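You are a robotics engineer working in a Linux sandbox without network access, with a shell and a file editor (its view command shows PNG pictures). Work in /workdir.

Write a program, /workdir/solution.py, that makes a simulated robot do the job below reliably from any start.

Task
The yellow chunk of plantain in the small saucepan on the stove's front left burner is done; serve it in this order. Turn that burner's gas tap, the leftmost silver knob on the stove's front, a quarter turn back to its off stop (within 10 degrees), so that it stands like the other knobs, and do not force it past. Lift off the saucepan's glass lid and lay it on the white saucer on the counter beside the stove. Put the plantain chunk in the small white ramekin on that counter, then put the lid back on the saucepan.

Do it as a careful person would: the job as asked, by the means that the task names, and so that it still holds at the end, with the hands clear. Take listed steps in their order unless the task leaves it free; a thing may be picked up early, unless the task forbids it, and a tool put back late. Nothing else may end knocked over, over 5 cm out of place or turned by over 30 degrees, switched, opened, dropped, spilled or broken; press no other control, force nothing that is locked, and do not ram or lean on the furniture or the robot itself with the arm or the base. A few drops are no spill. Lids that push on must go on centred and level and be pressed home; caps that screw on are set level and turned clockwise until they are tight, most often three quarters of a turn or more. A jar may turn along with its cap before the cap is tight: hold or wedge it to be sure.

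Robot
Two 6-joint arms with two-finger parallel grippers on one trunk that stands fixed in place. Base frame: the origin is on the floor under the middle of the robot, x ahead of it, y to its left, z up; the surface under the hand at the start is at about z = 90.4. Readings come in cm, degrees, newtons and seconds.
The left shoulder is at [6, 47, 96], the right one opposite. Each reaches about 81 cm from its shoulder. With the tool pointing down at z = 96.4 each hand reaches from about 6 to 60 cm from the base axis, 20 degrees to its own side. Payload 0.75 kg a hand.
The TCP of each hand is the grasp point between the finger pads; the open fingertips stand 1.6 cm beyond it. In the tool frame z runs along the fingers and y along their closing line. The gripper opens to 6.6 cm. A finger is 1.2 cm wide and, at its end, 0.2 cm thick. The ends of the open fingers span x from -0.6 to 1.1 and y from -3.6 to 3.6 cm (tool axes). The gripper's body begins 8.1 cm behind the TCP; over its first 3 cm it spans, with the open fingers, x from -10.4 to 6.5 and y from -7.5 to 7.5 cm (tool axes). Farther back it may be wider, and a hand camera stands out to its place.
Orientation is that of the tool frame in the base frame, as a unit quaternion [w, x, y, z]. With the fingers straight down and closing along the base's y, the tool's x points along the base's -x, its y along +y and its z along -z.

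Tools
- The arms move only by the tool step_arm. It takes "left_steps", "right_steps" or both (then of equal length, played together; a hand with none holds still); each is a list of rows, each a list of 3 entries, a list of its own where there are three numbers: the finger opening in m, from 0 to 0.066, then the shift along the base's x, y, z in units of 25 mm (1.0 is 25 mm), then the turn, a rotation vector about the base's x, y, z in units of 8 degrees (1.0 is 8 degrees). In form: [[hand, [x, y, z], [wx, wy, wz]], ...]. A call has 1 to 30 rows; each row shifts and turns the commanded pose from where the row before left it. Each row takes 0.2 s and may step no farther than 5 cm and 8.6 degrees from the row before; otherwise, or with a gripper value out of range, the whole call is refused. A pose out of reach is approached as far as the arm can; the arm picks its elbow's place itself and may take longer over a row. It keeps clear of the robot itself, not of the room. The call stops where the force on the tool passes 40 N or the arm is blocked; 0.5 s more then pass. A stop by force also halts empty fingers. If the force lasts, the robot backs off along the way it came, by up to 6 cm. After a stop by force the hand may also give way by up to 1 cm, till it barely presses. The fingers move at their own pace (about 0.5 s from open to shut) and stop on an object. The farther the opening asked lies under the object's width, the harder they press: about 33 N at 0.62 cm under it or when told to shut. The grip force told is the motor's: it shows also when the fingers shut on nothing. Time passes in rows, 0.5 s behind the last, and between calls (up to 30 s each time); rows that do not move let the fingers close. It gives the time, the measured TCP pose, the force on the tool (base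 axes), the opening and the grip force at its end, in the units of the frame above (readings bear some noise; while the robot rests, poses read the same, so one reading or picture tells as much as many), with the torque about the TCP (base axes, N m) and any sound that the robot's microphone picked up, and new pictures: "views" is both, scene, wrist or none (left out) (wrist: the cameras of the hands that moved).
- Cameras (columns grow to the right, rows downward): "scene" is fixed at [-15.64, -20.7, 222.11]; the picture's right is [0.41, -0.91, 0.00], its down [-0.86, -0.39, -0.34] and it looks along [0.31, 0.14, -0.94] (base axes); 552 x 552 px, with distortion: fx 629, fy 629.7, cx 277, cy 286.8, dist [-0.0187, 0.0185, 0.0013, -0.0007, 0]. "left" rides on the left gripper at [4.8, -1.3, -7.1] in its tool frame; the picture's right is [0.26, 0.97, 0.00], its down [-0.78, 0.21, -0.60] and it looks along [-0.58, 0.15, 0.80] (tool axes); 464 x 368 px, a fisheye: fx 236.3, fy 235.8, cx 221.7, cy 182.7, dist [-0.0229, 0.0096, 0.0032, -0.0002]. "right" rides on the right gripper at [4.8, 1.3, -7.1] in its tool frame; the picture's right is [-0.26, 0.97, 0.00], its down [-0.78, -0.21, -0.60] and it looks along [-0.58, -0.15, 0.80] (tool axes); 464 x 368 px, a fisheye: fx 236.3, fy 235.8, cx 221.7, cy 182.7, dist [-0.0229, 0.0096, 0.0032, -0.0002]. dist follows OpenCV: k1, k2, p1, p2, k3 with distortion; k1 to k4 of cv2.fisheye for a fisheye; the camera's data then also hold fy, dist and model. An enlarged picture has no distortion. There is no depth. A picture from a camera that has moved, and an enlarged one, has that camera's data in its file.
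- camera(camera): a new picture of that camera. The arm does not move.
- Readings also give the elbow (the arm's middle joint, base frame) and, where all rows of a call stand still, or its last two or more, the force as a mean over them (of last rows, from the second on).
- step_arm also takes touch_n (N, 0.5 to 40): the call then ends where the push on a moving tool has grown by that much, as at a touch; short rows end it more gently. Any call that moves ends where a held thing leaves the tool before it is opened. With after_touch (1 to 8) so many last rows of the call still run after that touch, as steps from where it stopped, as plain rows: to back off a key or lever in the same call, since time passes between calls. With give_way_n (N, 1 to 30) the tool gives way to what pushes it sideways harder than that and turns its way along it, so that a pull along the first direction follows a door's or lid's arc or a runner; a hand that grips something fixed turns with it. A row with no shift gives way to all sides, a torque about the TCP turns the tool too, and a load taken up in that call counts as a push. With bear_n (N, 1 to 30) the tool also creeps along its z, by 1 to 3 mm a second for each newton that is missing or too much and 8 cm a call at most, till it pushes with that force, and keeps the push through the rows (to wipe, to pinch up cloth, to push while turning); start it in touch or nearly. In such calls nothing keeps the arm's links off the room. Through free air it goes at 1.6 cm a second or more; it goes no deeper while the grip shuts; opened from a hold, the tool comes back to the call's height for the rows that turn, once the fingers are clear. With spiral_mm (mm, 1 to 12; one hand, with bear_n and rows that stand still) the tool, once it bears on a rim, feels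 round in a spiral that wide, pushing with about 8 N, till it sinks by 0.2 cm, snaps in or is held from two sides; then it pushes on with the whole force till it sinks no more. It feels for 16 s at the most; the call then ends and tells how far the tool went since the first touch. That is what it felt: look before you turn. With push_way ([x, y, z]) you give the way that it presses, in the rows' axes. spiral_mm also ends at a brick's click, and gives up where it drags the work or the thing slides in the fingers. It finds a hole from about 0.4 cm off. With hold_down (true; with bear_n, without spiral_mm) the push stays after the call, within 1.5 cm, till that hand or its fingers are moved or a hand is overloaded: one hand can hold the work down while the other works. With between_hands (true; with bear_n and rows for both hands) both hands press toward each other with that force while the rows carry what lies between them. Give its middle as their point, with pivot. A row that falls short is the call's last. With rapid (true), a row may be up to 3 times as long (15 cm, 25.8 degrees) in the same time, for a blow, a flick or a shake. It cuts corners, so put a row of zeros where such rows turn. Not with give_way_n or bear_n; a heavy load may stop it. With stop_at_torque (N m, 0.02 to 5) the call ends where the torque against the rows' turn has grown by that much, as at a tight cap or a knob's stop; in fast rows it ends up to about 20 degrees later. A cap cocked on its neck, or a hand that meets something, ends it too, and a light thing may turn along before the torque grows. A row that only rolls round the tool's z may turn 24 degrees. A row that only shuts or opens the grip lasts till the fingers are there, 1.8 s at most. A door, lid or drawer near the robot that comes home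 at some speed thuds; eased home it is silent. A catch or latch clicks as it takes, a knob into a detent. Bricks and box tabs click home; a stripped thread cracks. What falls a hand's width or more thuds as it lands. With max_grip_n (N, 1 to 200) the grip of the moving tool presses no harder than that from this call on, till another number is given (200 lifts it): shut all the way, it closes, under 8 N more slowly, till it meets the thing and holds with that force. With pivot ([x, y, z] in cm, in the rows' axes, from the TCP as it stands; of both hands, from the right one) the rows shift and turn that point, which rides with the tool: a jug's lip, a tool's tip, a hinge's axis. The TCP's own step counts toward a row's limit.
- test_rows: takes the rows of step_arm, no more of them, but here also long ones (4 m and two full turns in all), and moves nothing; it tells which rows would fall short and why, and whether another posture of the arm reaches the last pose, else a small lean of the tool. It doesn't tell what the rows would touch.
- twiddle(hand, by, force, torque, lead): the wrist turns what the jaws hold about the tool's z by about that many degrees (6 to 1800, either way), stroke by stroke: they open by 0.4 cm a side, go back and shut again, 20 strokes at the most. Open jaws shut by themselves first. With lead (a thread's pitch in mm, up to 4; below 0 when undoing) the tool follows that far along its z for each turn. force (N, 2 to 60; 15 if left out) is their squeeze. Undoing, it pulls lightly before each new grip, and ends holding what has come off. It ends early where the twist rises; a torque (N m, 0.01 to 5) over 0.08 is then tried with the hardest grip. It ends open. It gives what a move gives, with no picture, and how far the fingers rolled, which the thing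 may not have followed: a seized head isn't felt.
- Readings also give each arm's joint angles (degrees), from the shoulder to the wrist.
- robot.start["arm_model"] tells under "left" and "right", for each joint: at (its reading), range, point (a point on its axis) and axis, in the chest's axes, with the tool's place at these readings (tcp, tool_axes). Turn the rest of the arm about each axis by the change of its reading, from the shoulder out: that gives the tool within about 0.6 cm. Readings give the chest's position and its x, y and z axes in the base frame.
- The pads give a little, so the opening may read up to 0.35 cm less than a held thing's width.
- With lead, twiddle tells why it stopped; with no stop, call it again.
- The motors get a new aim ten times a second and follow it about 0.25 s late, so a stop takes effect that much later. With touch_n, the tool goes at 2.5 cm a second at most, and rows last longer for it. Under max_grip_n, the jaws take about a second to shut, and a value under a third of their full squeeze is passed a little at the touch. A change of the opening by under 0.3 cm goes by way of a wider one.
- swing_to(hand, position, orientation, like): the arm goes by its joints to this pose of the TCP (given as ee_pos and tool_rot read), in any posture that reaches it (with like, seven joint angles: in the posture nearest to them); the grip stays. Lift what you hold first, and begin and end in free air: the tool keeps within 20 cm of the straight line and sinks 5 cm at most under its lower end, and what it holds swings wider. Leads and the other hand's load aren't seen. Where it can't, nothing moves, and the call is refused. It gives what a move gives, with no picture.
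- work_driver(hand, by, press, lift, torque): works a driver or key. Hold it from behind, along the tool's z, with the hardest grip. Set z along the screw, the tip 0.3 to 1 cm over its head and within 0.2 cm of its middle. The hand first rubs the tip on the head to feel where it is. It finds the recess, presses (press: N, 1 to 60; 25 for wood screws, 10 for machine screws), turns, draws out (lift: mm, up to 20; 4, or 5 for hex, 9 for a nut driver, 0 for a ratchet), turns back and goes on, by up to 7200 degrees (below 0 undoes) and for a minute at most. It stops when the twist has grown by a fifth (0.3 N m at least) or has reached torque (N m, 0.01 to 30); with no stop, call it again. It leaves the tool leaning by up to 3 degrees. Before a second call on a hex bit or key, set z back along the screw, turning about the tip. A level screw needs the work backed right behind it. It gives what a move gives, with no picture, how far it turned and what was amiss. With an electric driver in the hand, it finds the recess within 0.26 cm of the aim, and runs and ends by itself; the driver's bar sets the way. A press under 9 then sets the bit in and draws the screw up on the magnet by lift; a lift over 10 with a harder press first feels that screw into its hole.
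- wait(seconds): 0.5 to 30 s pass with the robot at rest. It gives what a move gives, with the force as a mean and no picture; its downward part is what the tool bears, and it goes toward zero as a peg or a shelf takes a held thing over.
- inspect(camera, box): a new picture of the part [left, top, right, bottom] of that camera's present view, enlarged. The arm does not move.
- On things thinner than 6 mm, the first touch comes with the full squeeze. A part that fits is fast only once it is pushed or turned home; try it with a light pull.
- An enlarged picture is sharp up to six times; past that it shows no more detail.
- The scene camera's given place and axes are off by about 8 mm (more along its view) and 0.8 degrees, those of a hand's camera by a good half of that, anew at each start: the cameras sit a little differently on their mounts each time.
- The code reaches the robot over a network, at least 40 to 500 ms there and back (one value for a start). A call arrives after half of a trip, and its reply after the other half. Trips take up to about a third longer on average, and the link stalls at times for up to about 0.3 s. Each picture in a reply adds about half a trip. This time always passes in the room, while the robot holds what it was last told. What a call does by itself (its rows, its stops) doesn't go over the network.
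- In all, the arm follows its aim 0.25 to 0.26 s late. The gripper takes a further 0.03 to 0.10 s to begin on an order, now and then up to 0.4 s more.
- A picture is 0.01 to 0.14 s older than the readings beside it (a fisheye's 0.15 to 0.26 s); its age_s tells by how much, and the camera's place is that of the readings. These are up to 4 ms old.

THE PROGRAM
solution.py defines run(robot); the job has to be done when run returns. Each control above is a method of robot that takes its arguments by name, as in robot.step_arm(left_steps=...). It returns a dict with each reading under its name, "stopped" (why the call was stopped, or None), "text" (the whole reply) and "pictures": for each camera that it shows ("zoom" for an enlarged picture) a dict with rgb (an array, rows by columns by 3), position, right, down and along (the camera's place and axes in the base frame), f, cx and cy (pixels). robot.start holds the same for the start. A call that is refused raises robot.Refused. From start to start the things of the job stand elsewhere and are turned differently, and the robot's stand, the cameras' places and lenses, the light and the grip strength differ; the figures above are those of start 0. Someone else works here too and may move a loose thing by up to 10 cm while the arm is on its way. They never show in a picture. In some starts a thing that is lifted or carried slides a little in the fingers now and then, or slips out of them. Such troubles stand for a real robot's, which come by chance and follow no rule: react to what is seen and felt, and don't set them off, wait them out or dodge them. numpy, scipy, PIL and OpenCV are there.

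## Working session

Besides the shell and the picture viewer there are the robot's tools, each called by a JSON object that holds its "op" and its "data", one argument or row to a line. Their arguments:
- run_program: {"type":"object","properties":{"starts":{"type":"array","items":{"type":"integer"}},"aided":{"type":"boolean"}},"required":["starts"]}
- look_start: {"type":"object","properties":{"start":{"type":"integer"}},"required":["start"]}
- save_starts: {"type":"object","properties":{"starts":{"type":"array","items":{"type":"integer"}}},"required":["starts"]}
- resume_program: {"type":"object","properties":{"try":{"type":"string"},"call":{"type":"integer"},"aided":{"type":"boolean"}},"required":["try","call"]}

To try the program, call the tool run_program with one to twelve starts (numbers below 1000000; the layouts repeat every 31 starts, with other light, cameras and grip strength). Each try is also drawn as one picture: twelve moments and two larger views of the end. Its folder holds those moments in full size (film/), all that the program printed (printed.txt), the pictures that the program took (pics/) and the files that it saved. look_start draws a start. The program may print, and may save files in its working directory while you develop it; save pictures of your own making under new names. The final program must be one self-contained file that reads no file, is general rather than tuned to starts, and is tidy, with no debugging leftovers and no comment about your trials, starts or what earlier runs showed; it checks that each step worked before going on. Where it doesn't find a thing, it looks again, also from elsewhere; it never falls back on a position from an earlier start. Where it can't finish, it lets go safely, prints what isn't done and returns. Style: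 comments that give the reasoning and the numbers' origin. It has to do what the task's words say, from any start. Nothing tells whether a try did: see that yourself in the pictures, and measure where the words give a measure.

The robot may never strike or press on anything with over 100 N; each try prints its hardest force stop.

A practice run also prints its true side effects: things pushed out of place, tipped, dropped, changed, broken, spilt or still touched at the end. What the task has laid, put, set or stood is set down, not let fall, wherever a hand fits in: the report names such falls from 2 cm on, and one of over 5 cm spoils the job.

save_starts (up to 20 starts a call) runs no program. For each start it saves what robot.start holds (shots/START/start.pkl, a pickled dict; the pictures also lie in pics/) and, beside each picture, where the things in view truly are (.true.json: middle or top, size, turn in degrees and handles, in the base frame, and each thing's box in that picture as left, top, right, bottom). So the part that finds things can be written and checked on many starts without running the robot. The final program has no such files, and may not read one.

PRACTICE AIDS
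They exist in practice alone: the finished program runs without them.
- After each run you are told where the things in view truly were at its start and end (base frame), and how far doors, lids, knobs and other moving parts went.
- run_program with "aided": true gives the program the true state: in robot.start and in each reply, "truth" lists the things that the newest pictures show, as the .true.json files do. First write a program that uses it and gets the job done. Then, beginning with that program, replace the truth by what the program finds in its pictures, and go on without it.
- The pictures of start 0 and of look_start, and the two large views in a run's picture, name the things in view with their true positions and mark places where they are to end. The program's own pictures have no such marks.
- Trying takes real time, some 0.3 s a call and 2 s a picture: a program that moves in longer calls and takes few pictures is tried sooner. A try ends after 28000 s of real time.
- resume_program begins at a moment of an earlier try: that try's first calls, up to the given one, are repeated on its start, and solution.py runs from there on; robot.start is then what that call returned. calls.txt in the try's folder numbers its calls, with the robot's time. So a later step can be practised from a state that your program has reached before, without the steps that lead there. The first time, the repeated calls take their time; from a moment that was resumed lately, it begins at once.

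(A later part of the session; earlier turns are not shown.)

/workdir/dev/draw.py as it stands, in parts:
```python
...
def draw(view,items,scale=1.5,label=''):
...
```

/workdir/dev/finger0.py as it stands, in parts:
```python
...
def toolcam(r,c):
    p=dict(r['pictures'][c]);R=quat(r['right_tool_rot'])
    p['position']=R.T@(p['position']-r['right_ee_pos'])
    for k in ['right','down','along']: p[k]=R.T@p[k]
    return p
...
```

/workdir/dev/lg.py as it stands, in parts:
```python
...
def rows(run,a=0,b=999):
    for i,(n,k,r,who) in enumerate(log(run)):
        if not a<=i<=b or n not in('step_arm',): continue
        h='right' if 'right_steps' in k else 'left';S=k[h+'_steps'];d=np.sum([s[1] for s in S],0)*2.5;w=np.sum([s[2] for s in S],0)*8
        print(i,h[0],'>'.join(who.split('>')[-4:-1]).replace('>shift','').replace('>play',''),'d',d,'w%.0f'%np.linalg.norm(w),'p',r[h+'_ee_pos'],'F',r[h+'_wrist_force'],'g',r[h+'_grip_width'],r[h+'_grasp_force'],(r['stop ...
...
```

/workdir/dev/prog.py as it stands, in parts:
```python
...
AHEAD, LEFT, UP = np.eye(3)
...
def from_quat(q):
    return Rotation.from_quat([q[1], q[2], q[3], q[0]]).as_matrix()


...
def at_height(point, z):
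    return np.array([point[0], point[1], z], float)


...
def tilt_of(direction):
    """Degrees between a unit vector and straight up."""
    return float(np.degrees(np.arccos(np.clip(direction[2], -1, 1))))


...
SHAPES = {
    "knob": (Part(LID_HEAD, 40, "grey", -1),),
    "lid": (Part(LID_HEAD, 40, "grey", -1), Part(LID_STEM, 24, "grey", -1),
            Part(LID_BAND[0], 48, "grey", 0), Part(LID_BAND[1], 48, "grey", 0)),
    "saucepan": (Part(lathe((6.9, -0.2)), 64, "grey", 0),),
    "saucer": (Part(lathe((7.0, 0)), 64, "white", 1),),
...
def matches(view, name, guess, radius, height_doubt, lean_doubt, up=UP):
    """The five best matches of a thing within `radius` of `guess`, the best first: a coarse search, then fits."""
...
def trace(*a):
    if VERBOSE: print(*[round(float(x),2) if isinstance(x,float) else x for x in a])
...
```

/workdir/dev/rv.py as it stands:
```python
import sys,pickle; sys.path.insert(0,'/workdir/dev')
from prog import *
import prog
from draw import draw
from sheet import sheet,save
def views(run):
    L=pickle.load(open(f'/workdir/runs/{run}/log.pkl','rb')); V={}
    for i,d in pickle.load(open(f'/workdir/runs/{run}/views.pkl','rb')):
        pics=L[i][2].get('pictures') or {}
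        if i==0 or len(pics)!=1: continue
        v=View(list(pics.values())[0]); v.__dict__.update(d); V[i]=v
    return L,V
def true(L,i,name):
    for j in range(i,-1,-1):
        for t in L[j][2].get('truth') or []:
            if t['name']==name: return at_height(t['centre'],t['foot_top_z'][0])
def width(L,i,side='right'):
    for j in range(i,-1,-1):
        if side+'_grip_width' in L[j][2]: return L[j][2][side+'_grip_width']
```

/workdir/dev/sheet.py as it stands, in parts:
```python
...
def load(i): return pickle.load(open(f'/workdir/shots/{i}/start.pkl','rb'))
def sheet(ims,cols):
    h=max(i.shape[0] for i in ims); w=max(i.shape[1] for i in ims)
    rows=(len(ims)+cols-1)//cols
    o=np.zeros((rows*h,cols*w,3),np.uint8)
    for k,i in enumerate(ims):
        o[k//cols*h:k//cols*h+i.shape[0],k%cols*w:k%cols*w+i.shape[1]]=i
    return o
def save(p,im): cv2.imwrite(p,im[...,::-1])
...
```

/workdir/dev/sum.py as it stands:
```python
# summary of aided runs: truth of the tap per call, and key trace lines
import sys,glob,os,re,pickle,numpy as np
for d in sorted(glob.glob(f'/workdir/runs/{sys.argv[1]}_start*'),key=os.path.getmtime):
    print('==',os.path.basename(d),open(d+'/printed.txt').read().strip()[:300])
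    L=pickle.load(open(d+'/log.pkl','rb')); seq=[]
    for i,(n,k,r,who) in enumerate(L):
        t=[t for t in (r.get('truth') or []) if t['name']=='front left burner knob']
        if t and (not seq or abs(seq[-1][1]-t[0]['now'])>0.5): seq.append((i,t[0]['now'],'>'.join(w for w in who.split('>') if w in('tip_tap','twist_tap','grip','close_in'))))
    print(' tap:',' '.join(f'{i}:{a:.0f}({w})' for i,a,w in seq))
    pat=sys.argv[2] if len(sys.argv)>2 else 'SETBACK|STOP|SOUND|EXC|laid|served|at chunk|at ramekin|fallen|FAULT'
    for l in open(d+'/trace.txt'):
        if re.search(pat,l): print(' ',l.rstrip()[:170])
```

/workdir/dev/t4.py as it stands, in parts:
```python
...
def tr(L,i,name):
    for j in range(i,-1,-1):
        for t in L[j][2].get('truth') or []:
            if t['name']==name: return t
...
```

{"op": "run_program", "data": {
  "starts": [0,12,7,4,9],
  "aided": true
}}

```text
start 0: the program ran to its end; ended at 247 s after 146 calls; force stops 0; side effects: none; picture: runs/025_start0/film.png
truly, at the start (base frame, cm): front left burner knob middle [28.1, -27.4, 85.4], turned to 90.0 degrees (shut 0.0, open 160.0); saucepan lid middle [43.5, -30.8, 103.0], turned -90.0 degrees; saucer middle [54.6, -3.6, 90.9], turned 97.0 degrees; fried plantain chunk middle [43.5, -30.8, 95.3], turned -90.0 degrees; ramekin middle [36.9, -1.3, 92.5], turned 55.0 degrees; saucepan middle [41.1, -36.7, 97.5], turned -112.0 degrees; stew pot lid middle [47.5, -59.0, 104.3], turned -90.0 degrees; oven knob middle [28.1, -45.0, 85.4], turned to 0.0 degrees (shut 0.0, open 210.0); back left burner knob middle [28.1, -34.9, 85.4], turned to 0.0 degrees (shut 0.0, open 160.0); stew pot middle [47.5, -59.0, 97.7], turned -30.0 degrees; back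 right burner knob middle [28.1, -54.8, 85.4], turned to 0.0 degrees (shut 0.0, open 160.0); spark button middle [28.5, -21.0, 85.1], slid to -0.0 (shut 0.0, open 0.4); front right burner knob middle [28.1, -62.6, 85.4], turned to 0.0 degrees (shut 0.0, open 160.0); tall pot lid middle [68.5, -31.8, 108.0], turned -90.0 degrees; tall pot middle [68.5, -31.8, 99.6], turned -70.0 degrees
truly, at the end (base frame, cm): front left burner knob middle [28.1, -27.4, 85.4], turned to 90.0 degrees (shut 0.0, open 160.0); saucepan lid middle [43.5, -30.9, 103.0], turned -90.0 degrees; saucer middle [54.7, -3.6, 90.9], turned 96.0 degrees; fried plantain chunk middle [37.0, -1.1, 92.1], turned -58.0 degrees; ramekin middle [36.9, -1.3, 92.5], turned 55.0 degrees; saucepan middle [41.1, -36.7, 97.5], turned -112.0 degrees; stew pot lid middle [47.5, -59.0, 104.3], turned -90.0 degrees; oven knob middle [28.1, -45.0, 85.4], turned to 0.0 degrees (shut 0.0, open 210.0); stew pot middle [47.5, -59.0, 97.7], turned -30.0 degrees; back left burner knob middle [28.1, -34.9, 85.4], turned to 0.0 degrees (shut 0.0, open 160.0); back right burner knob middle [28.1, -54.8, 85.4], turned to 0.0 degrees (shut 0.0, open 160.0); spark button middle [28.5, -21.0, 85.1], slid to -0.0 (shut 0.0, open 0.4); front right burner knob middle [28.1, -62.6, 85.4], turned to 0.0 degrees (shut 0.0, open 160.0); tall pot lid middle [68.5, -31.8, 108.0], turned -90.0 degrees; tall pot middle [68.5, -31.8, 99.6], turned -70.0 degrees
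truly, parts that move: front left burner knob turns from 0 (shut) to 160 (open) degrees: 90 at the start, 90 to 90 on the way, 90 at the end; oven knob turns from 0 (shut) to 210 (open) degrees: 0 at the start, 0 to 0 on the way, 0 at the end; back left burner knob turns from 0 (shut) to 160 (open) degrees: 0 at the start, 0 to 0 on the way, 0 at the end; back right burner knob turns from 0 (shut) to 160 (open) degrees: 0 at the start, 0 to 0 on the way, 0 at the end; spark button slides from 0 (shut) to 4 (open) mm: -0 at the start, -0 to -0 on the way, -0 at the end; front right burner knob turns from 0 (shut) to 160 (open) degrees: 0 at the start, 0 to 0 on the way, 0 at the end; oven door turns from 0 (shut) to 88 (open) degrees: -0 at the start, -0 to -0 on the way, -0 at the end; gas lighter trigger slides from 0 (shut) to 4 (open) mm: -0 at the start, -0 to -0 on the way, -0 at the end

start 12: the program ran to its end; ended at 437 s after 274 calls; force stops 0; side effects: fried plantain chunk was dropped, not set down; picture: runs/025_start12/film.png
truly, at the start (base frame, cm): front left burner knob middle [28.1, -37.4, 85.4], turned to 90.0 degrees (shut 0.0, open 160.0); saucepan lid middle [43.5, -40.8, 103.0], turned -90.0 degrees; saucer middle [56.3, -7.4, 90.9], turned 100.0 degrees; fried plantain chunk middle [43.5, -40.8, 95.3], turned -90.0 degrees; ramekin middle [39.2, -8.5, 92.5], turned -120.0 degrees; saucepan middle [41.1, -46.7, 97.5], turned -112.0 degrees; stew pot lid middle [47.5, -69.0, 104.3], turned -90.0 degrees; back left burner knob middle [28.1, -44.9, 85.4], turned to 0.0 degrees (shut 0.0, open 160.0); oven knob middle [28.1, -55.0, 85.4], turned to 0.0 degrees (shut 0.0, open 210.0); stew pot middle [47.5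, -69.0, 97.7], turned -30.0 degrees; spark button middle [28.5, -31.0, 85.1], slid to -0.0 (shut 0.0, open 0.4); back right burner knob middle [28.1, -64.8, 85.4], turned to 0.0 degrees (shut 0.0, open 160.0); tall pot lid middle [68.5, -41.8, 108.0], turned -90.0 degrees; front right burner knob middle [28.1, -72.6, 85.4], turned to 0.0 degrees (shut 0.0, open 160.0); tall pot middle [68.5, -41.8, 99.6], turned -70.0 degrees
truly, at the end (base frame, cm): front left burner knob middle [28.1, -37.4, 85.4], turned to 90.0 degrees (shut 0.0, open 160.0); saucepan lid middle [56.5, -7.5, 94.1], turned -60.0 degrees; saucer middle [56.3, -7.4, 90.9], turned 100.0 degrees; fried plantain chunk middle [34.4, -18.2, 91.7], turned 37.0 degrees; ramekin middle [39.2, -8.5, 92.5], turned -120.0 degrees; saucepan middle [41.1, -46.7, 97.5], turned -112.0 degrees; stew pot lid middle [47.5, -69.0, 104.3], turned -90.0 degrees; back left burner knob middle [28.1, -44.9, 85.4], turned to 0.0 degrees (shut 0.0, open 160.0); oven knob middle [28.1, -55.0, 85.4], turned to 0.0 degrees (shut 0.0, open 210.0); stew pot middle [47.5, -69.0, 97.7], turned -30.0 degrees; spark button middle [28.5, -31.0, 85.1], slid to -0.0 (shut 0.0, open 0.4); back right burner knob middle [28.1, -64.8, 85.4], turned to 0.0 degrees (shut 0.0, open 160.0); tall pot lid middle [68.5, -41.8, 108.0], turned -90.0 degrees; tall pot middle [68.5, -41.8, 99.6], turned -70.0 degrees; front right burner knob middle [28.1, -72.6, 85.4], turned to 0.0 degrees (shut 0.0, open 160.0)
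truly, parts that move: front left burner knob turns from 0 (shut) to 160 (open) degrees: 90 at the start, 90 to 90 on the way, 90 at the end; back left burner knob turns from 0 (shut) to 160 (open) degrees: 0 at the start, 0 to 0 on the way, 0 at the end; oven knob turns from 0 (shut) to 210 (open) degrees: 0 at the start, 0 to 0 on the way, 0 at the end; spark button slides from 0 (shut) to 4 (open) mm: -0 at the start, -0 to -0 on the way, -0 at the end; back right burner knob turns from 0 (shut) to 160 (open) degrees: 0 at the start, 0 to 0 on the way, 0 at the end; front right burner knob turns from 0 (shut) to 160 (open) degrees: 0 at the start, 0 to 0 on the way, 0 at the end; oven door turns from 0 (shut) to 88 (open) degrees: -0 at the start, -0 to -0 on the way, -0 at the end; hood fan turns from 0 (shut) to 360 (open) degrees: 0 at the start, 0 to 0 on the way, 0 at the end
Not done: put the plantain in the ramekin; put the lid back on the saucepan. The reason: the ramekin was not found.

start 7: the program ran to its end; ended at 193 s after 145 calls; force stops 0; side effects: none; picture: runs/025_start7/film.png
truly, at the start (base frame, cm): front left burner knob middle [28.1, -27.4, 85.4], turned to 90.0 degrees (shut 0.0, open 160.0); saucepan lid middle [43.5, -30.8, 103.0], turned -90.0 degrees; saucer middle [56.5, -7.0, 90.9], turned -135.0 degrees; fried plantain chunk middle [43.5, -30.8, 95.3], turned -90.0 degrees; ramekin middle [36.1, -1.3, 92.5], turned -155.0 degrees; saucepan middle [41.1, -36.7, 97.5], turned -112.0 degrees; back left burner knob middle [28.1, -34.9, 85.4], turned to 0.0 degrees (shut 0.0, open 160.0); oven knob middle [28.1, -45.0, 85.4], turned to 0.0 degrees (shut 0.0, open 210.0); spark button middle [28.5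, -21.0, 85.1], slid to -0.0 (shut 0.0, open 0.4); stew pot lid middle [47.5, -59.0, 104.3], turned -90.0 degrees; gas valve middle [20.0, -70.8, 116.8], turned to -0.0 degrees (shut 0.0, open 90.0); back right burner knob middle [28.1, -54.8, 85.4], turned to 0.0 degrees (shut 0.0, open 160.0); stew pot middle [47.5, -59.0, 97.7], turned -30.0 degrees; front right burner knob middle [28.1, -62.6, 85.4], turned to 0.0 degrees (shut 0.0, open 160.0); tall pot lid middle [68.5, -31.8, 108.0], turned -90.0 degrees
truly, at the end (base frame, cm): front left burner knob middle [28.1, -27.4, 85.4], turned to 90.0 degrees (shut 0.0, open 160.0); saucepan lid middle [43.4, -30.7, 103.0], turned -90.0 degrees; saucer middle [56.5, -6.8, 90.9], turned -135.0 degrees; fried plantain chunk middle [35.6, -0.9, 92.1], turned -61.0 degrees; ramekin middle [35.7, -1.2, 92.5], turned -157.0 degrees; saucepan middle [41.1, -36.7, 97.5], turned -112.0 degrees; back left burner knob middle [28.1, -34.9, 85.4], turned to 0.0 degrees (shut 0.0, open 160.0); oven knob middle [28.1, -45.0, 85.4], turned to 0.0 degrees (shut 0.0, open 210.0); spark button middle [28.5, -21.0, 85.1], slid to -0.0 (shut 0.0, open 0.4); stew pot lid middle [47.5, -59.0, 104.3], turned -90.0 degrees; gas valve middle [20.0, -70.8, 116.8], turned to -0.0 degrees (shut 0.0, open 90.0); back right burner knob middle [28.1, -54.8, 85.4], turned to 0.0 degrees (shut 0.0, open 160.0); stew pot middle [47.5, -59.0, 97.7], turned -30.0 degrees; tall pot lid middle [68.5, -31.8, 108.0], turned -90.0 degrees; front right burner knob middle [28.1, -62.6, 85.4], turned to 0.0 degrees (shut 0.0, open 160.0)
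truly, parts that move: front left burner knob turns from 0 (shut) to 160 (open) degrees: 90 at the start, 90 to 90 on the way, 90 at the end; back left burner knob turns from 0 (shut) to 160 (open) degrees: 0 at the start, 0 to 0 on the way, 0 at the end; oven knob turns from 0 (shut) to 210 (open) degrees: 0 at the start, 0 to 0 on the way, 0 at the end; spark button slides from 0 (shut) to 4 (open) mm: -0 at the start, -0 to -0 on the way, -0 at the end; gas valve turns from 0 (shut) to 90 (open) degrees: -0 at the start, -0 to -0 on the way, -0 at the end; back right burner knob turns from 0 (shut) to 160 (open) degrees: 0 at the start, 0 to 0 on the way, 0 at the end; front right burner knob turns from 0 (shut) to 160 (open) degrees: 0 at the start, 0 to 0 on the way, 0 at the end; oven door turns from 0 (shut) to 88 (open) degrees: -0 at the start, -0 to -0 on the way, -0 at the end

start 4: the program ran to its end; ended at 191 s after 116 calls; force stops 0; side effects: none; picture: runs/025_start4/film.png
truly, at the start (base frame, cm): front left burner knob middle [38.1, -17.4, 85.4], turned to 90.0 degrees (shut 0.0, open 160.0); saucepan lid middle [53.5, -20.8, 103.0], turned -90.0 degrees; saucer middle [61.3, 11.4, 90.9], turned 1.0 degrees; fried plantain chunk middle [53.5, -20.8, 95.3], turned -90.0 degrees; ramekin middle [45.4, 7.1, 92.5], turned -106.0 degrees; saucepan middle [51.1, -26.7, 97.5], turned -112.0 degrees; back left burner knob middle [38.1, -24.9, 85.4], turned to 0.0 degrees (shut 0.0, open 160.0); spark button middle [38.5, -11.0, 85.1], slid to -0.0 (shut 0.0, open 0.4); oven knob middle [38.1, -35.0, 85.4], turned to 0.0 degrees (shut 0.0, open 210.0); gas valve middle [30.0, -60.8, 116.8], turned to -0.0 degrees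 (shut 0.0, open 90.0); back right burner knob middle [38.1, -44.8, 85.4], turned to 0.0 degrees (shut 0.0, open 160.0); stew pot lid middle [57.5, -49.0, 104.3], turned -90.0 degrees
truly, at the end (base frame, cm): front left burner knob middle [38.1, -17.4, 85.4], turned to 90.0 degrees (shut 0.0, open 160.0); saucepan lid middle [61.1, 11.4, 94.1], turned -52.0 degrees; saucer middle [61.3, 11.4, 90.9], turned 1.0 degrees; fried plantain chunk middle [53.5, -20.5, 95.3], turned -89.0 degrees; ramekin middle [45.4, 7.1, 92.5], turned -106.0 degrees; saucepan middle [51.1, -26.7, 97.5], turned -112.0 degrees; back left burner knob middle [38.1, -24.9, 85.4], turned to 0.0 degrees (shut 0.0, open 160.0); spark button middle [38.5, -11.0, 85.1], slid to -0.0 (shut 0.0, open 0.4); oven knob middle [38.1, -35.0, 85.4], turned to 0.0 degrees (shut 0.0, open 210.0); gas valve middle [30.0, -60.8, 116.8], turned to -0.0 degrees (shut 0.0, open 90.0); back right burner knob middle [38.1, -44.8, 85.4], turned to 0.0 degrees (shut 0.0, open 160.0); stew pot lid middle [57.5, -49.0, 104.3], turned -90.0 degrees
truly, parts that move: front left burner knob turns from 0 (shut) to 160 (open) degrees: 90 at the start, 90 to 90 on the way, 90 at the end; back left burner knob turns from 0 (shut) to 160 (open) degrees: 0 at the start, 0 to 0 on the way, 0 at the end; spark button slides from 0 (shut) to 4 (open) mm: -0 at the start, -0 to -0 on the way, -0 at the end; oven knob turns from 0 (shut) to 210 (open) degrees: 0 at the start, 0 to 0 on the way, 0 at the end; gas valve turns from 0 (shut) to 90 (open) degrees: -0 at the start, -0 to -0 on the way, -0 at the end; back right burner knob turns from 0 (shut) to 160 (open) degrees: 0 at the start, 0 to 0 on the way, 0 at the end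; front right burner knob turns from 0 (shut) to 160 (open) degrees: 0 at the start, 0 to 0 on the way, 0 at the end; oven door turns from 0 (shut) to 88 (open) degrees: -0 at the start, -0 to -0 on the way, -0 at the end
Not done: put the plantain in the ramekin; put the lid back on the saucepan. The reason: injected.

start 9: the program ran to its end; ended at 70 s after 42 calls; force stops 0; side effects: none; picture: runs/025_start9/film.png
truly, at the start (base frame, cm): front left burner knob middle [28.1, -17.4, 85.4], turned to 90.0 degrees (shut 0.0, open 160.0); saucepan lid middle [43.5, -20.8, 103.0], turned -90.0 degrees; saucer middle [51.4, 6.4, 90.9], turned -5.0 degrees; fried plantain chunk middle [43.5, -20.8, 95.3], turned -90.0 degrees; ramekin middle [35.4, 6.2, 92.5], turned 14.0 degrees; saucepan middle [41.1, -26.7, 97.5], turned -112.0 degrees; back left burner knob middle [28.1, -24.9, 85.4], turned to 0.0 degrees (shut 0.0, open 160.0); spark button middle [28.5, -11.0, 85.1], slid to -0.0 (shut 0.0, open 0.4); oven knob middle [28.1, -35.0, 85.4], turned to 0.0 degrees (shut 0.0, open 210.0); stew pot lid middle [47.5, -49.0, 104.3], turned -90.0 degrees; stew pot middle [47.5, -49.0, 97.7], turned -30.0 degrees; back right burner knob middle [28.1, -44.8, 85.4], turned to 0.0 degrees (shut 0.0, open 160.0); tall pot lid middle [68.5, -21.8, 108.0], turned -90.0 degrees; tall pot middle [68.5, -21.8, 99.6], turned -70.0 degrees; front right burner knob middle [28.1, -52.6, 85.4], turned to 0.0 degrees (shut 0.0, open 160.0)
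truly, at the end (base frame, cm): front left burner knob middle [28.1, -17.4, 85.4], turned to 90.0 degrees (shut 0.0, open 160.0); saucepan lid middle [43.6, -20.8, 103.0], turned -89.0 degrees; saucer middle [51.4, 6.4, 90.9], turned -5.0 degrees; fried plantain chunk middle [43.5, -20.8, 95.3], turned -90.0 degrees; ramekin middle [35.4, 6.2, 92.5], turned 14.0 degrees; saucepan middle [41.1, -26.7, 97.5], turned -112.0 degrees; back left burner knob middle [28.1, -24.9, 85.4], turned to 0.0 degrees (shut 0.0, open 160.0); spark button middle [28.5, -11.0, 85.1], slid to -0.0 (shut 0.0, open 0.4); oven knob middle [28.1, -35.0, 85.4], turned to 0.0 degrees (shut 0.0, open 210.0); stew pot lid middle [47.5, -49.0, 104.3], turned -90.0 degrees; stew pot middle [47.5, -49.0, 97.7], turned -30.0 degrees; back right burner knob middle [28.1, -44.8, 85.4], turned to 0.0 degrees (shut 0.0, open 160.0); tall pot lid middle [68.5, -21.8, 108.0], turned -90.0 degrees; tall pot middle [68.5, -21.8, 99.6], turned -70.0 degrees
truly, parts that move: front left burner knob turns from 0 (shut) to 160 (open) degrees: 90 at the start, 90 to 90 on the way, 90 at the end; back left burner knob turns from 0 (shut) to 160 (open) degrees: 0 at the start, 0 to 0 on the way, 0 at the end; spark button slides from 0 (shut) to 4 (open) mm: -0 at the start, -0 to -0 on the way, -0 at the end; oven knob turns from 0 (shut) to 210 (open) degrees: 0 at the start, 0 to 0 on the way, 0 at the end; back right burner knob turns from 0 (shut) to 160 (open) degrees: 0 at the start, 0 to 0 on the way, 0 at the end; front right burner knob turns from 0 (shut) to 160 (open) degrees: 0 at the start, 0 to 0 on the way, 0 at the end; oven door turns from 0 (shut) to 88 (open) degrees: -0 at the start, -0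 to -0 on the way, -0 at the end; hood fan turns from 0 (shut) to 360 (open) degrees: 0 at the start, 0 to 0 on the way, 0 at the end
Not done: lay the lid on the saucer; put the plantain in the ramekin; put the lid back on the saucepan. The reason: injected.
```

```bash
cd /workdir && python3 dev/sum.py 025 'SETBACK|STOP|SOUND|EXC|laid|served|fallen|FAULT|sight \w+ (18|28|14)'
```

```text
== 025_start9 Not done: lay the lid on the saucer; put the plantain in the ramekin; put the lid back on the saucepan. The reason: injected.
 tap: 0:90()
  #0 FAULTS ['giveup-lay_lid']
  #1 sight lid 18.00 [ 43.33 -19.97 104.96] lean [-0.99  0.52] 0.50 moved [-4.66 11.04  0.01]
  #14 sight saucer 28.00 [50.25  6.63 91.73] lean [-1.4   0.16] 0.75 moved [ 7.28 -2.45  0.03]
  #15 sight ramekin 28.00 [34.13  6.07 94.86] lean [-0.17  0.14] 0.69 moved [-8.84 -3.01  0.01]
  #30 SETBACK injected
  #31 SETBACK injected
  #31 SETBACK injected
  #31 SETBACK injected
  #31 SETBACK injected
  #31 SETBACK injected
  #31 SETBACK injected
  #31 SETBACK injected
== 025_start4 Not done: put the plantain in the ramekin; put the lid back on the saucepan. The reason: injected.
 tap: 0:90()
  #0 FAULTS ['giveup-put_plantain']
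  #1 sight lid 18.00 [ 54.72 -21.18 104.96] lean [-1.68  0.73] 0.57 moved [6.72 9.82 0.01]
  #14 sight saucer 28.00 [62.48 11.43 91.71] lean [0.12 0.68] 0.61 moved [8.53 2.33 0.01]
  #15 sight ramekin 28.00 [46.39  6.9  94.86] lean [-0.03 -0.  ] 0.57 moved [-7.56 -2.2   0.01]
  #48 laid ramekin [0.28 0.3  0.3 ] [0.38 0.28]
  #86 laid saucer [-0.03 -0.29 -0.1 ] [ 1.44 -0.19]
  #104 SETBACK injected
  #105 SETBACK injected
  #105 SETBACK injected
  #105 SETBACK injected
  #105 SETBACK injected
  #105 SETBACK injected
  #105 SETBACK injected
  #105 SETBACK injected
== 025_start7 
 tap: 0:90()
  #0 FAULTS ['blind', 'move-lay_lid-saucer/-6/-7']
  #1 sight lid 18.00 [ 47.99 -31.01 104.95] lean [0. 0.] 0.00 moved [-0. -0.  0.]
  #4 sight lid 18.00 [ 47.99 -31.01 104.95] lean [0. 0.] 0.00 moved [-0. -0.  0.]
  #5 sight lid 18.00 [ 43.16 -29.73 105.22] lean [ 1.7  -1.48] 0.41 moved [-4.83  1.28  0.27]
  #18 sight saucer 28.00 [42.71 -1.54 91.7 ] lean [0. 0.] 0.00 moved [0. 0. 0.]
  #23 sight saucer 28.00 [42.71 -1.54 91.7 ] lean [0. 0.] 0.00 moved [0. 0. 0.]
  #24 sight saucer 28.00 [53.85 -3.62 91.18] lean [ 0.47 -1.05] 0.64 moved [11.14 -2.08 -0.52]
  #25 sight ramekin 28.00 [42.71 -1.54 94.85] lean [0. 0.] 0.00 moved [0. 0. 0.]
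  #27 sight ramekin 28.00 [42.71 -1.54 94.85] lean [0. 0.] 0.00 moved [0. 0. 0.]
  #28 sight ramekin 28.00 [33.48 -0.28 96.56] lean [ 0.   -0.78] 0.58 moved [-9.23  1.25  1.71]
  #50 sight saucer 14.00 [53.85 -3.62 91.7 ] lean [0. 0.] 0.00 moved [0. 0. 0.]
  #54 sight saucer 14.00 [53.85 -3.62 91.7 ] lean [0. 0.] 0.00 moved [0. 0. 0.]
  #55 sight saucer 14.00 [55.22 -6.57 92.31] lean [-0.5   1.06] 0.57 moved [ 1.37 -2.95  0.61]
  #55 SETBACK the saucer was not where it had been
  #72 laid saucer [-0.06  0.22  0.14] [ 0.6  -0.53]
  #107 served [-0.03  0.49 -1.8 ]
  #143 laid saucepan [-0.3   0.16  0.18] [-0.16 -0.13]
== 025_start0 
 tap: 0:90()
  #0 FAULTS ['blind']
  #1 sight lid 18.00 [ 48.   -31.01 104.95] lean [0. 0.] 0.00 moved [-0. -0.  0.]
  #3 sight lid 18.00 [ 48.   -31.01 104.95] lean [0. 0.] 0.00 moved [-0. -0.  0.]
  #4 sight lid 18.00 [ 43.79 -30.79 105.98] lean [-1.7  -0.32] 0.40 moved [-4.21  0.22  1.03]
  #8 sight lid 18.00 [ 48.   -31.01 104.95] lean [0. 0.] 0.00 moved [-0. -0.  0.]
  #9 sight lid 18.00 [ 43.51 -30.48 105.7 ] lean [ 1.13 -0.31] 0.14 moved [-4.49  0.53  0.75]
  #15 sight lid 18.00 [ 48.   -31.01 104.95] lean [0. 0.] 0.00 moved [-0. -0.  0.]
  #16 sight lid 18.00 [ 44.03 -30.95 105.66] lean [-1.3   0.46] 0.43 moved [-3.97  0.06  0.71]
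  #29 sight saucer 28.00 [42.91 -0.22 91.7 ] lean [0. 0.] 0.00 moved [ 0. -0.  0.]
  #35 sight saucer 28.00 [42.91 -0.22 91.7 ] lean [0. 0.] 0.00 moved [ 0. -0.  0.]
  #36 sight saucer 28.00 [53.97 -4.19 93.85] lean [-1.29  0.55] 0.53 moved [11.06 -3.98  2.15]
  #37 sight ramekin 28.00 [42.91 -0.22 94.85] lean [0. 0.] 0.00 moved [ 0. -0.  0.]
  #39 sight ramekin 28.00 [42.91 -0.22 94.85] lean [0. 0.] 0.00 moved [ 0. -0.  0.]
  #40 sight ramekin 28.00 [37.19 -1.58 96.26] lean [-0.69 -0.12] 0.61 moved [-5.72 -1.37  1.41]
  #74 laid saucer [ 0.22  0.12 -0.03] [-0.15 -0.19]
  #110 served [ 0.24  0.33 -1.8 ]
  #144 laid saucepan [-0.07 -0.1   0.05] [-0.09  0.1 ]
== 025_start12 Not done: put the plantain in the ramekin; put the lid back on the saucepan. The reason: the ramekin was not found.
 tap: 0:90()
  #0 FAULTS ['blind', 'move-lay_lid-saucer/-6/-7']
  #1 sight lid 18.00 [ 48.01 -30.98 104.95] lean [0. 0.] 0.00 moved [0. 0. 0.]
  #5 sight lid 18.00 [ 48.01 -30.98 104.95] lean [0. 0.] 0.00 moved [0. 0. 0.]
  #6 sight lid 18.00 [ 44.11 -41.89 105.7 ] lean [-2.22  0.88] 0.45 moved [ -3.9  -10.91   0.75]
  #19 sight saucer 28.00 [43.54 -9.94 91.7 ] lean [0. 0.] 0.00 moved [0. 0. 0.]
  #24 sight saucer 28.00 [43.54 -9.94 91.7 ] lean [0. 0.] 0.00 moved [0. 0. 0.]
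  #25 sight saucer 28.00 [57.72 -9.92 91.25] lean [-1.51  0.85] 0.57 moved [14.18  0.01 -0.45]
  #26 sight ramekin 28.00 [43.54 -9.94 94.85] lean [0. 0.] 0.00 moved [0. 0. 0.]
  #28 sight ramekin 28.00 [43.54 -9.94 94.85] lean [0. 0.] 0.00 moved [0. 0. 0.]
  #29 sight ramekin 28.00 [ 39.82 -10.5   95.16] lean [-0.33  1.08] 0.44 moved [-3.72 -0.57  0.31]
  #64 laid saucer [ 0.27 -0.1   0.05] [-0.77  1.3 ]
  #88 sight ramekin 14.00 [ 39.82 -10.5   94.85] lean [0. 0.] 0.00 moved [0. 0. 0.]
  #92 sight ramekin 14.00 [ 39.82 -10.5   94.85] lean [0. 0.] 0.00 moved [0. 0. 0.]
  #93 sight ramekin 14.00 [ 35.66 -21.39  94.89] lean [-0.02  0.01] 0.17 moved [ -4.16 -10.88   0.04]
  #97 sight ramekin 14.00 [ 39.82 -10.5   94.85] lean [0. 0.] 0.00 moved [0. 0. 0.]
  #98 sight ramekin 14.00 [41.44 -9.06 94.92] lean [-0.03  0.01] 0.34 moved [1.62 1.44 0.07]
  #104 sight ramekin 14.00 [ 39.82 -10.5   94.85] lean [0. 0.] 0.00 moved [0. 0. 0.]
  #105 sight ramekin 14.00 [ 40.16 -10.69  96.6 ] lean [-0.03 -0.75] 0.34 moved [ 0.34 -0.19  1.75]
  #105 SETBACK the ramekin was not found
  #110 sight ramekin 14.00 [ 39.82 -10.5   94.85] lean [0. 0.] 0.00 moved [0. 0. 0.]
  #114 sight ramekin 14.00 [ 39.82 -10.5   94.85] lean [0. 0.] 0.00 moved [0. 0. 0.]
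  #115 sight ramekin 14.00 [ 42.58 -21.73  94.74] lean [ 0.02 -0.05] 0.17 moved [  2.77 -11.22  -0.11]
  #119 sight ramekin 14.00 [ 39.82 -10.5   94.85] lean [0. 0.] 0.00 moved [0. 0. 0.]
  #120 sight ramekin 14.00 [41.31 -9.12 94.98] lean [-0.11  0.04] 0.37 moved [1.49 1.38 0.13]
  #126 sight ramekin 14.00 [ 39.82 -10.5   94.85] lean [0. 0.] 0.00 moved [0. 0. 0.]
  #127 sight ramekin 14.00 [ 40.04 -10.68  96.57] lean [ 0.24 -0.66] 0.34 moved [ 0.22 -0.18  1.72]
  #127 SETBACK the ramekin was not found
  #132 sight ramekin 14.00 [ 39.82 -10.5   94.85] lean [0. 0.] 0.00 moved [0. 0. 0.]
  #136 sight ramekin 14.00 [ 39.82 -10.5   94.85] lean [0. 0.] 0.00 moved [0. 0. 0.]
  #137 sight ramekin 14.00 [ 35.48 -21.38  95.18] lean [-0.1   0.02] 0.16 moved [ -4.34 -10.87   0.33]
  #141 sight ramekin 14.00 [ 39.82 -10.5   94.85] lean [0. 0.] 0.00 moved [0. 0. 0.]
  #142 sight ramekin 14.00 [41.65 -9.05 94.83] lean [ 0.03 -0.04] 0.37 moved [ 1.83  1.45 -0.02]
  #148 sight ramekin 14.00 [ 39.82 -10.5   94.85] lean [0. 0.] 0.00 moved [0. 0. 0.]
  #149 sight ramekin 14.00 [ 40.06 -10.56  96.4 ] lean [ 0.32 -0.3 ] 0.29 moved [ 0.24 -0.05  1.55]
  #149 SETBACK the ramekin was not found
  #154 sight ramekin 14.00 [ 39.82 -10.5   94.85] lean [0. 0.] 0.00 moved [0. 0. 0.]
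  #158 sight ramekin 14.00 [ 39.82 -10.5   94.85] lean [0. 0.] 0.00 moved [0. 0. 0.]
  #159 sight ramekin 14.00 [ 34.54 -12.52  95.09] lean [ 0.03 -0.09] 0.17 moved [-5.27 -2.02  0.24]
  #163 sight ramekin 14.00 [ 39.82 -10.5   94.85] lean [0. 0.] 0.00 moved [0. 0. 0.]
  #164 sight ramekin 14.00 [41.42 -9.13 94.99] lean [-0.03  0.01] 0.36 moved [1.6  1.38 0.14]
  #170 sight ramekin 14.00 [ 39.82 -10.5   94.85] lean [0. 0.] 0.00 moved [0. 0. 0.]
  #171 sight ramekin 14.00 [ 40.12 -10.6   96.49] lean [ 0.19 -0.44] 0.31 moved [ 0.3  -0.09  1.64]
  #171 SETBACK the ramekin was not found
  #176 sight ramekin 14.00 [ 39.82 -10.5   94.85] lean [0. 0.] 0.00 moved [0. 0. 0.]
  #180 sight ramekin 14.00 [ 39.82 -10.5   94.85] lean [0. 0.] 0.00 moved [0. 0. 0.]
  #181 sight ramekin 14.00 [ 42.32 -21.64  94.92] lean [-0.03 -0.  ] 0.15 moved [  2.5  -11.13   0.07]
  #185 sight ramekin 14.00 [ 39.82 -10.5   94.85] lean [0. 0.] 0.00 moved [0. 0. 0.]
  #186 sight ramekin 14.00 [41.57 -9.04 94.97] lean [-0.1   0.03] 0.39 moved [1.75 1.46 0.12]
  #189 STOP stopped in row 6 (right hand): the held thing left the tool; the commanded pose is now the measured one persist>move_plantain>g>g>put_plantain>find>search>trave
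  #189 SOUND heard: thud
  #189 SETBACK the right arm was stopped: stopped in row 6 (right hand): the held thing left the tool; the commanded pose is now the measured one
  #192 SETBACK the plantain slipped out of the fingers
  #207 fallen plantain [ 34.88 -18.24  92.18]
  #224 sight ramekin 14.00 [ 39.82 -10.5   94.85] lean [0. 0.] 0.00 moved [0. 0. 0.]
  #228 sight ramekin 14.00 [ 39.82 -10.5   94.85] lean [0. 0.] 0.00 moved [0. 0. 0.]
  #229 sight ramekin 14.00 [ 35.62 -21.48  95.24] lean [-0.12  0.02] 0.16 moved [ -4.2  -10.98   0.39]
  #233 sight ramekin 14.00 [ 39.82 -10.5   94.85] lean [0. 0.] 0.00 moved [0. 0. 0.]
  #234 sight ramekin 14.00 [41.54 -9.12 94.89] lean [ 0.   -0.02] 0.36 moved [1.72 1.39 0.04]
  #240 sight ramekin 14.00 [ 39.82 -10.5   94.85] lean [0. 0.] 0.00 moved [0. 0. 0.]
  #241 sight ramekin 14.00 [ 40.09 -10.65  96.53] lean [ 0.01 -0.66] 0.30 moved [ 0.27 -0.14  1.68]
  #241 SETBACK the ramekin was not found
  #246 sight ramekin 14.00 [ 39.82 -10.5   94.85] lean [0. 0.] 0.00 moved [0. 0. 0.]
  #250 sight ramekin 14.00 [ 39.82 -10.5   94.85] lean [0. 0.] 0.00 moved [0. 0. 0.]
  #251 sight ramekin 14.00 [ 34.66 -11.24  94.84] lean [-0.01 -0.01] 0.17 moved [-5.16 -0.73 -0.01]
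  #255 sight ramekin 14.00 [ 39.82 -10.5   94.85] lean [0. 0.] 0.00 moved [0. 0. 0.]
  #256 sight ramekin 14.00 [41.54 -8.93 94.93] lean [-0.07  0.01] 0.38 moved [1.73 1.57 0.08]
  #262 sight ramekin 14.00 [ 39.82 -10.5   94.85] lean [0. 0.] 0.00 moved [0. 0. 0.]
  #263 sight ramekin 14.00 [ 40.11 -10.64  96.54] lean [-0.01 -0.65] 0.33 moved [ 0.29 -0.13  1.69]
  #263 SETBACK the ramekin was not found
```

```bash
cd /workdir/dev && grep -n "^#8[0-8] " ../runs/025_start12/trace.txt | cut -c1-160; cat > t16.py <<'EOF'
from t4 import *
L,V=views('025_start12'); ims=[]
for i in [j for j in V if j in (29,86,87,93,98,105)]:
    v=V[i]
    if v.tcp is None: continue
    t=at_height(tr(L,i,'ramekin')['centre'],94.85)
    M=matches(v,'ramekin',t,4,1.5,1.2); print(i,v.tcp,[(m.pos-t,round(m.score,2)) for m in M[:2]])
    ims.append(draw(v,[(SHAPES['ramekin'],M[0].pos,M[0].up,(255,0,0))],1.3,str(i)))
save('/tmp/a.png',sheet(ims,3))
EOF
python3 t16.py
```

```text
38:#87 sight ramekin 3.00 [39.65 -8.1  93.35] lean [-0.12  0.35] 0.28 moved [-0.16  2.4  -1.82]
39:#88 sight ramekin 14.00 [ 39.82 -10.5   94.85] lean [0. 0.] 0.00 moved [0. 0. 0.]
29 [ 30.85 -22.44 113.08] [(array([ 0.7 , -1.95,  0.16]), np.float64(0.44)), (array([ 0.63, -1.99,  0.28]), np.float64(0.44))]
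87 [ 37.92 -12.46 102.16] [(array([ 0.46,  0.43, -1.59]), np.float64(0.3)), (array([ 0.19, -0.13,  0.17]), np.float64(0.24))]
93 [ 27.44 -23.95 113.03] [(array([1.69, 2.7 , 0.61]), np.float64(0.09)), (array([2.41, 2.19, 0.62]), np.float64(0.07))]
98 [ 13.22 -21.51 112.99] [(array([ 1.98, -0.73,  0.25]), np.float64(0.35)), (array([ 1.96, -0.75,  0.27]), np.float64(0.35))]
105 [ 40.57 -27.43 113.23] [(array([ 1.3 , -0.38, -1.27]), np.float64(0.42)), (array([ 0.96, -2.2 ,  1.76]), np.float64(0.34))]
```

View /tmp/a.png

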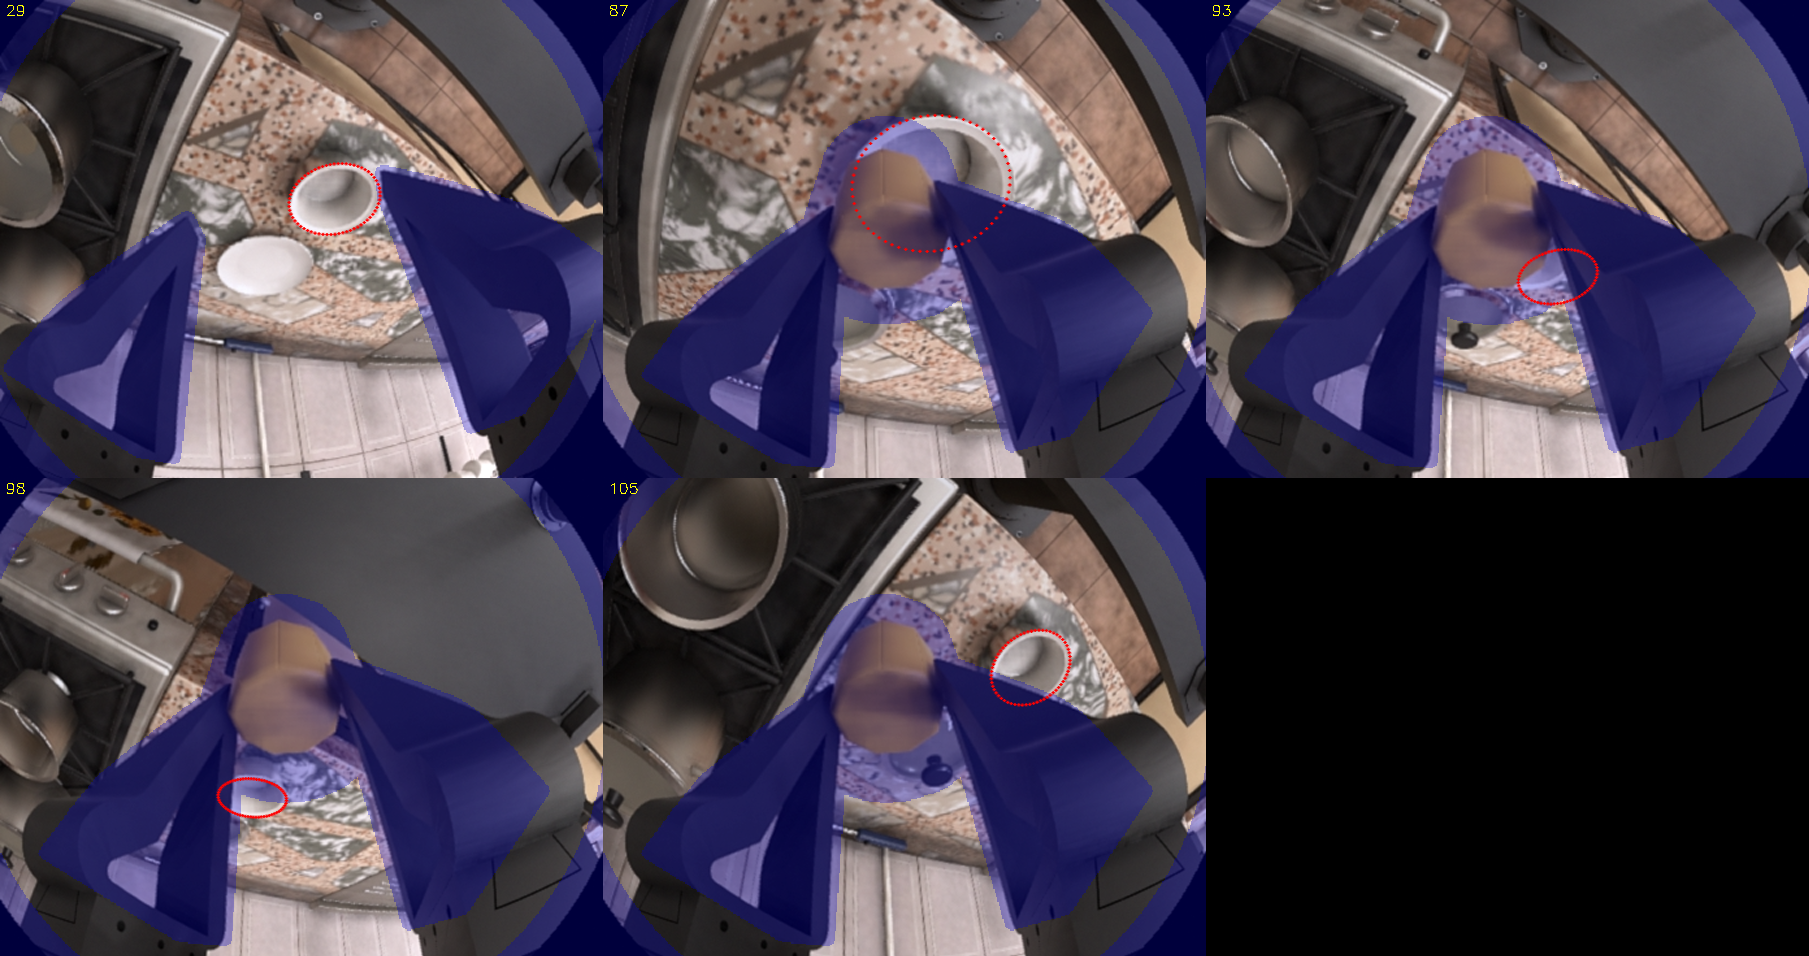

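```bash
cd /workdir/dev && cat > scores.py <<'EOF'
# scores of sightings by caller
import sys,glob,re,pickle,collections,numpy as np
S=collections.defaultdict(list)
for p in sys.argv[1:]:
  for d in glob.glob(f'/workdir/runs/{p}_start*'):
    try: L=pickle.load(open(d+'/log.pkl','rb'))
    except Exception: continue
    for l in open(d+'/trace.txt'):
        m=re.match(r'#(\d+) sight (\w+) ([\d.]+) \[.*?\] lean \[.*?\] (-?[\d.]+)',l)
        if m:
            who=[w for w in L[int(m[1])][3].split('>') if w in('take_lid','lay_lid','take_plantain','put_plantain','find','search','scene')]
            S[(m[2],m[3],'>'.join(who))].append((float(m[4]),d.split('/')[-1]+'#'+m[1]))
        m=re.match(r'#(\d+) held .* lean \[.*?\] (-?[\d.]+)',l)
        if m: S[('held','','')].append((float(m[2]),d.split('/')[-1]+'#'+m[1]))
for k,v in sorted(S.items()):
    v.sort(); print(k,len(v),'med',v[len(v)//2][0],' '.join(f'{a}({b})' for a,b in v[:5]))
EOF
python3 scores.py 013 014 018 019 023 024 025 | grep -v "search" | cut -c1-250
```

```text
('held', '', '') 342 med 0.39 0.22(025_start7#122) 0.24(024_start4#95) 0.25(019_start16#119) 0.25(024_start1#105) 0.26(018_start0#66)
('lid', '3.00', 'lay_lid') 61 med 0.52 0.42(013_start16#186) 0.42(023_start47#120) 0.43(023_start47#223) 0.44(014_start15#76) 0.44(014_start17#73)
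('lid', '3.00', 'take_lid>find') 220 med 0.5 0.02(019_start16#95) 0.06(024_start2#137) 0.12(019_start18#51) 0.31(024_start4#63) 0.34(024_start4#80)
('ramekin', '0.80', 'lay_lid') 36 med 0.48 0.23(023_start25#68) 0.34(025_start4#39) 0.35(023_start25#66) 0.35(024_start2#39) 0.36(023_start50#177)
('ramekin', '0.80', 'put_plantain') 36 med 0.53 0.35(014_start17#98) 0.39(024_start1#84) 0.42(024_start1#82) 0.43(013_start14#99) 0.44(013_start14#101)
('ramekin', '3.00', 'lay_lid>find') 19 med 0.57 -0.01(019_start16#33) 0.38(023_start50#175) 0.41(025_start4#35) 0.51(024_start2#35) 0.51(024_start4#35)
('ramekin', '3.00', 'put_plantain') 18 med 0.58 0.47(023_start25#150) 0.51(014_start15#139) 0.51(019_start16#163) 0.52(013_start15#186) 0.52(013_start16#147)
('ramekin', '3.00', 'put_plantain>find') 26 med 0.47 0.05(024_start2#108) 0.23(025_start12#153) 0.23(025_start12#223) 0.24(025_start12#109) 0.24(025_start12#245)
('saucepan', '0.80', 'lay_lid') 42 med 0.45 0.31(013_start16#212) 0.33(014_start15#223) 0.35(014_start15#194) 0.35(024_start2#199) 0.37(018_start0#163)
('saucepan', '3.00', 'lay_lid>find') 23 med 0.5 0.13(019_start14#195) 0.19(019_start14#192) 0.42(018_start8#165) 0.43(023_start50#211) 0.44(013_start15#206)
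('saucepan', '3.00', 'take_plantain>find') 24 med 0.66 0.55(025_start4#94) 0.56(013_start16#120) 0.57(024_start4#110) 0.58(023_start47#158) 0.6(023_start50#120)
('saucer', '0.80', 'lay_lid') 44 med 0.45 0.32(024_start2#76) 0.33(013_start16#104) 0.35(013_start16#102) 0.35(019_start16#121) 0.35(023_start47#140)
('saucer', '3.00', 'lay_lid>find') 31 med 0.49 -0.03(024_start0#101) 0.01(025_start7#49) 0.02(024_start0#117) 0.02(024_start0#68) 0.04(024_start0#135)
```

```bash
cd /workdir/dev && cat > t17.py <<'EOF'
from t4 import *
import glob,os
ims=[];rows=[]
for d in sorted(sum([glob.glob(f'/workdir/runs/{p}_start*') for p in ('013','014','023','024','025')],[])):
    run=os.path.basename(d); L,V=views(run); T=open(d+'/trace.txt').read()
    for m in re.finditer(r'#(\d+) sight ramekin 3.00 \[(.*?)\] lean \[.*?\] (-?[\d.]+)',T):
        i=int(m[1])
        if 'put_plantain>find' in L[i][3].replace('>g','') :
            v=V[i]; tilt=tilt_of(-from_quat([r for _,_,r,_ in L[:i] if 'right_tool_rot' in r][-1]['right_tool_rot'])[:,2])
            rows.append((tilt,draw(v,[(SHAPES['ramekin'],np.array(m[2].split(),float),UP,(255,0,0))],0.8,f'{run}#{i} t{tilt:.0f} {m[3]}'))); break
rows.sort(key=lambda r:r[0]); save('/tmp/a.png',sheet([r[1] for r in rows][:15],5))
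EOF
python3 t17.py
```

```text
(no output)
```

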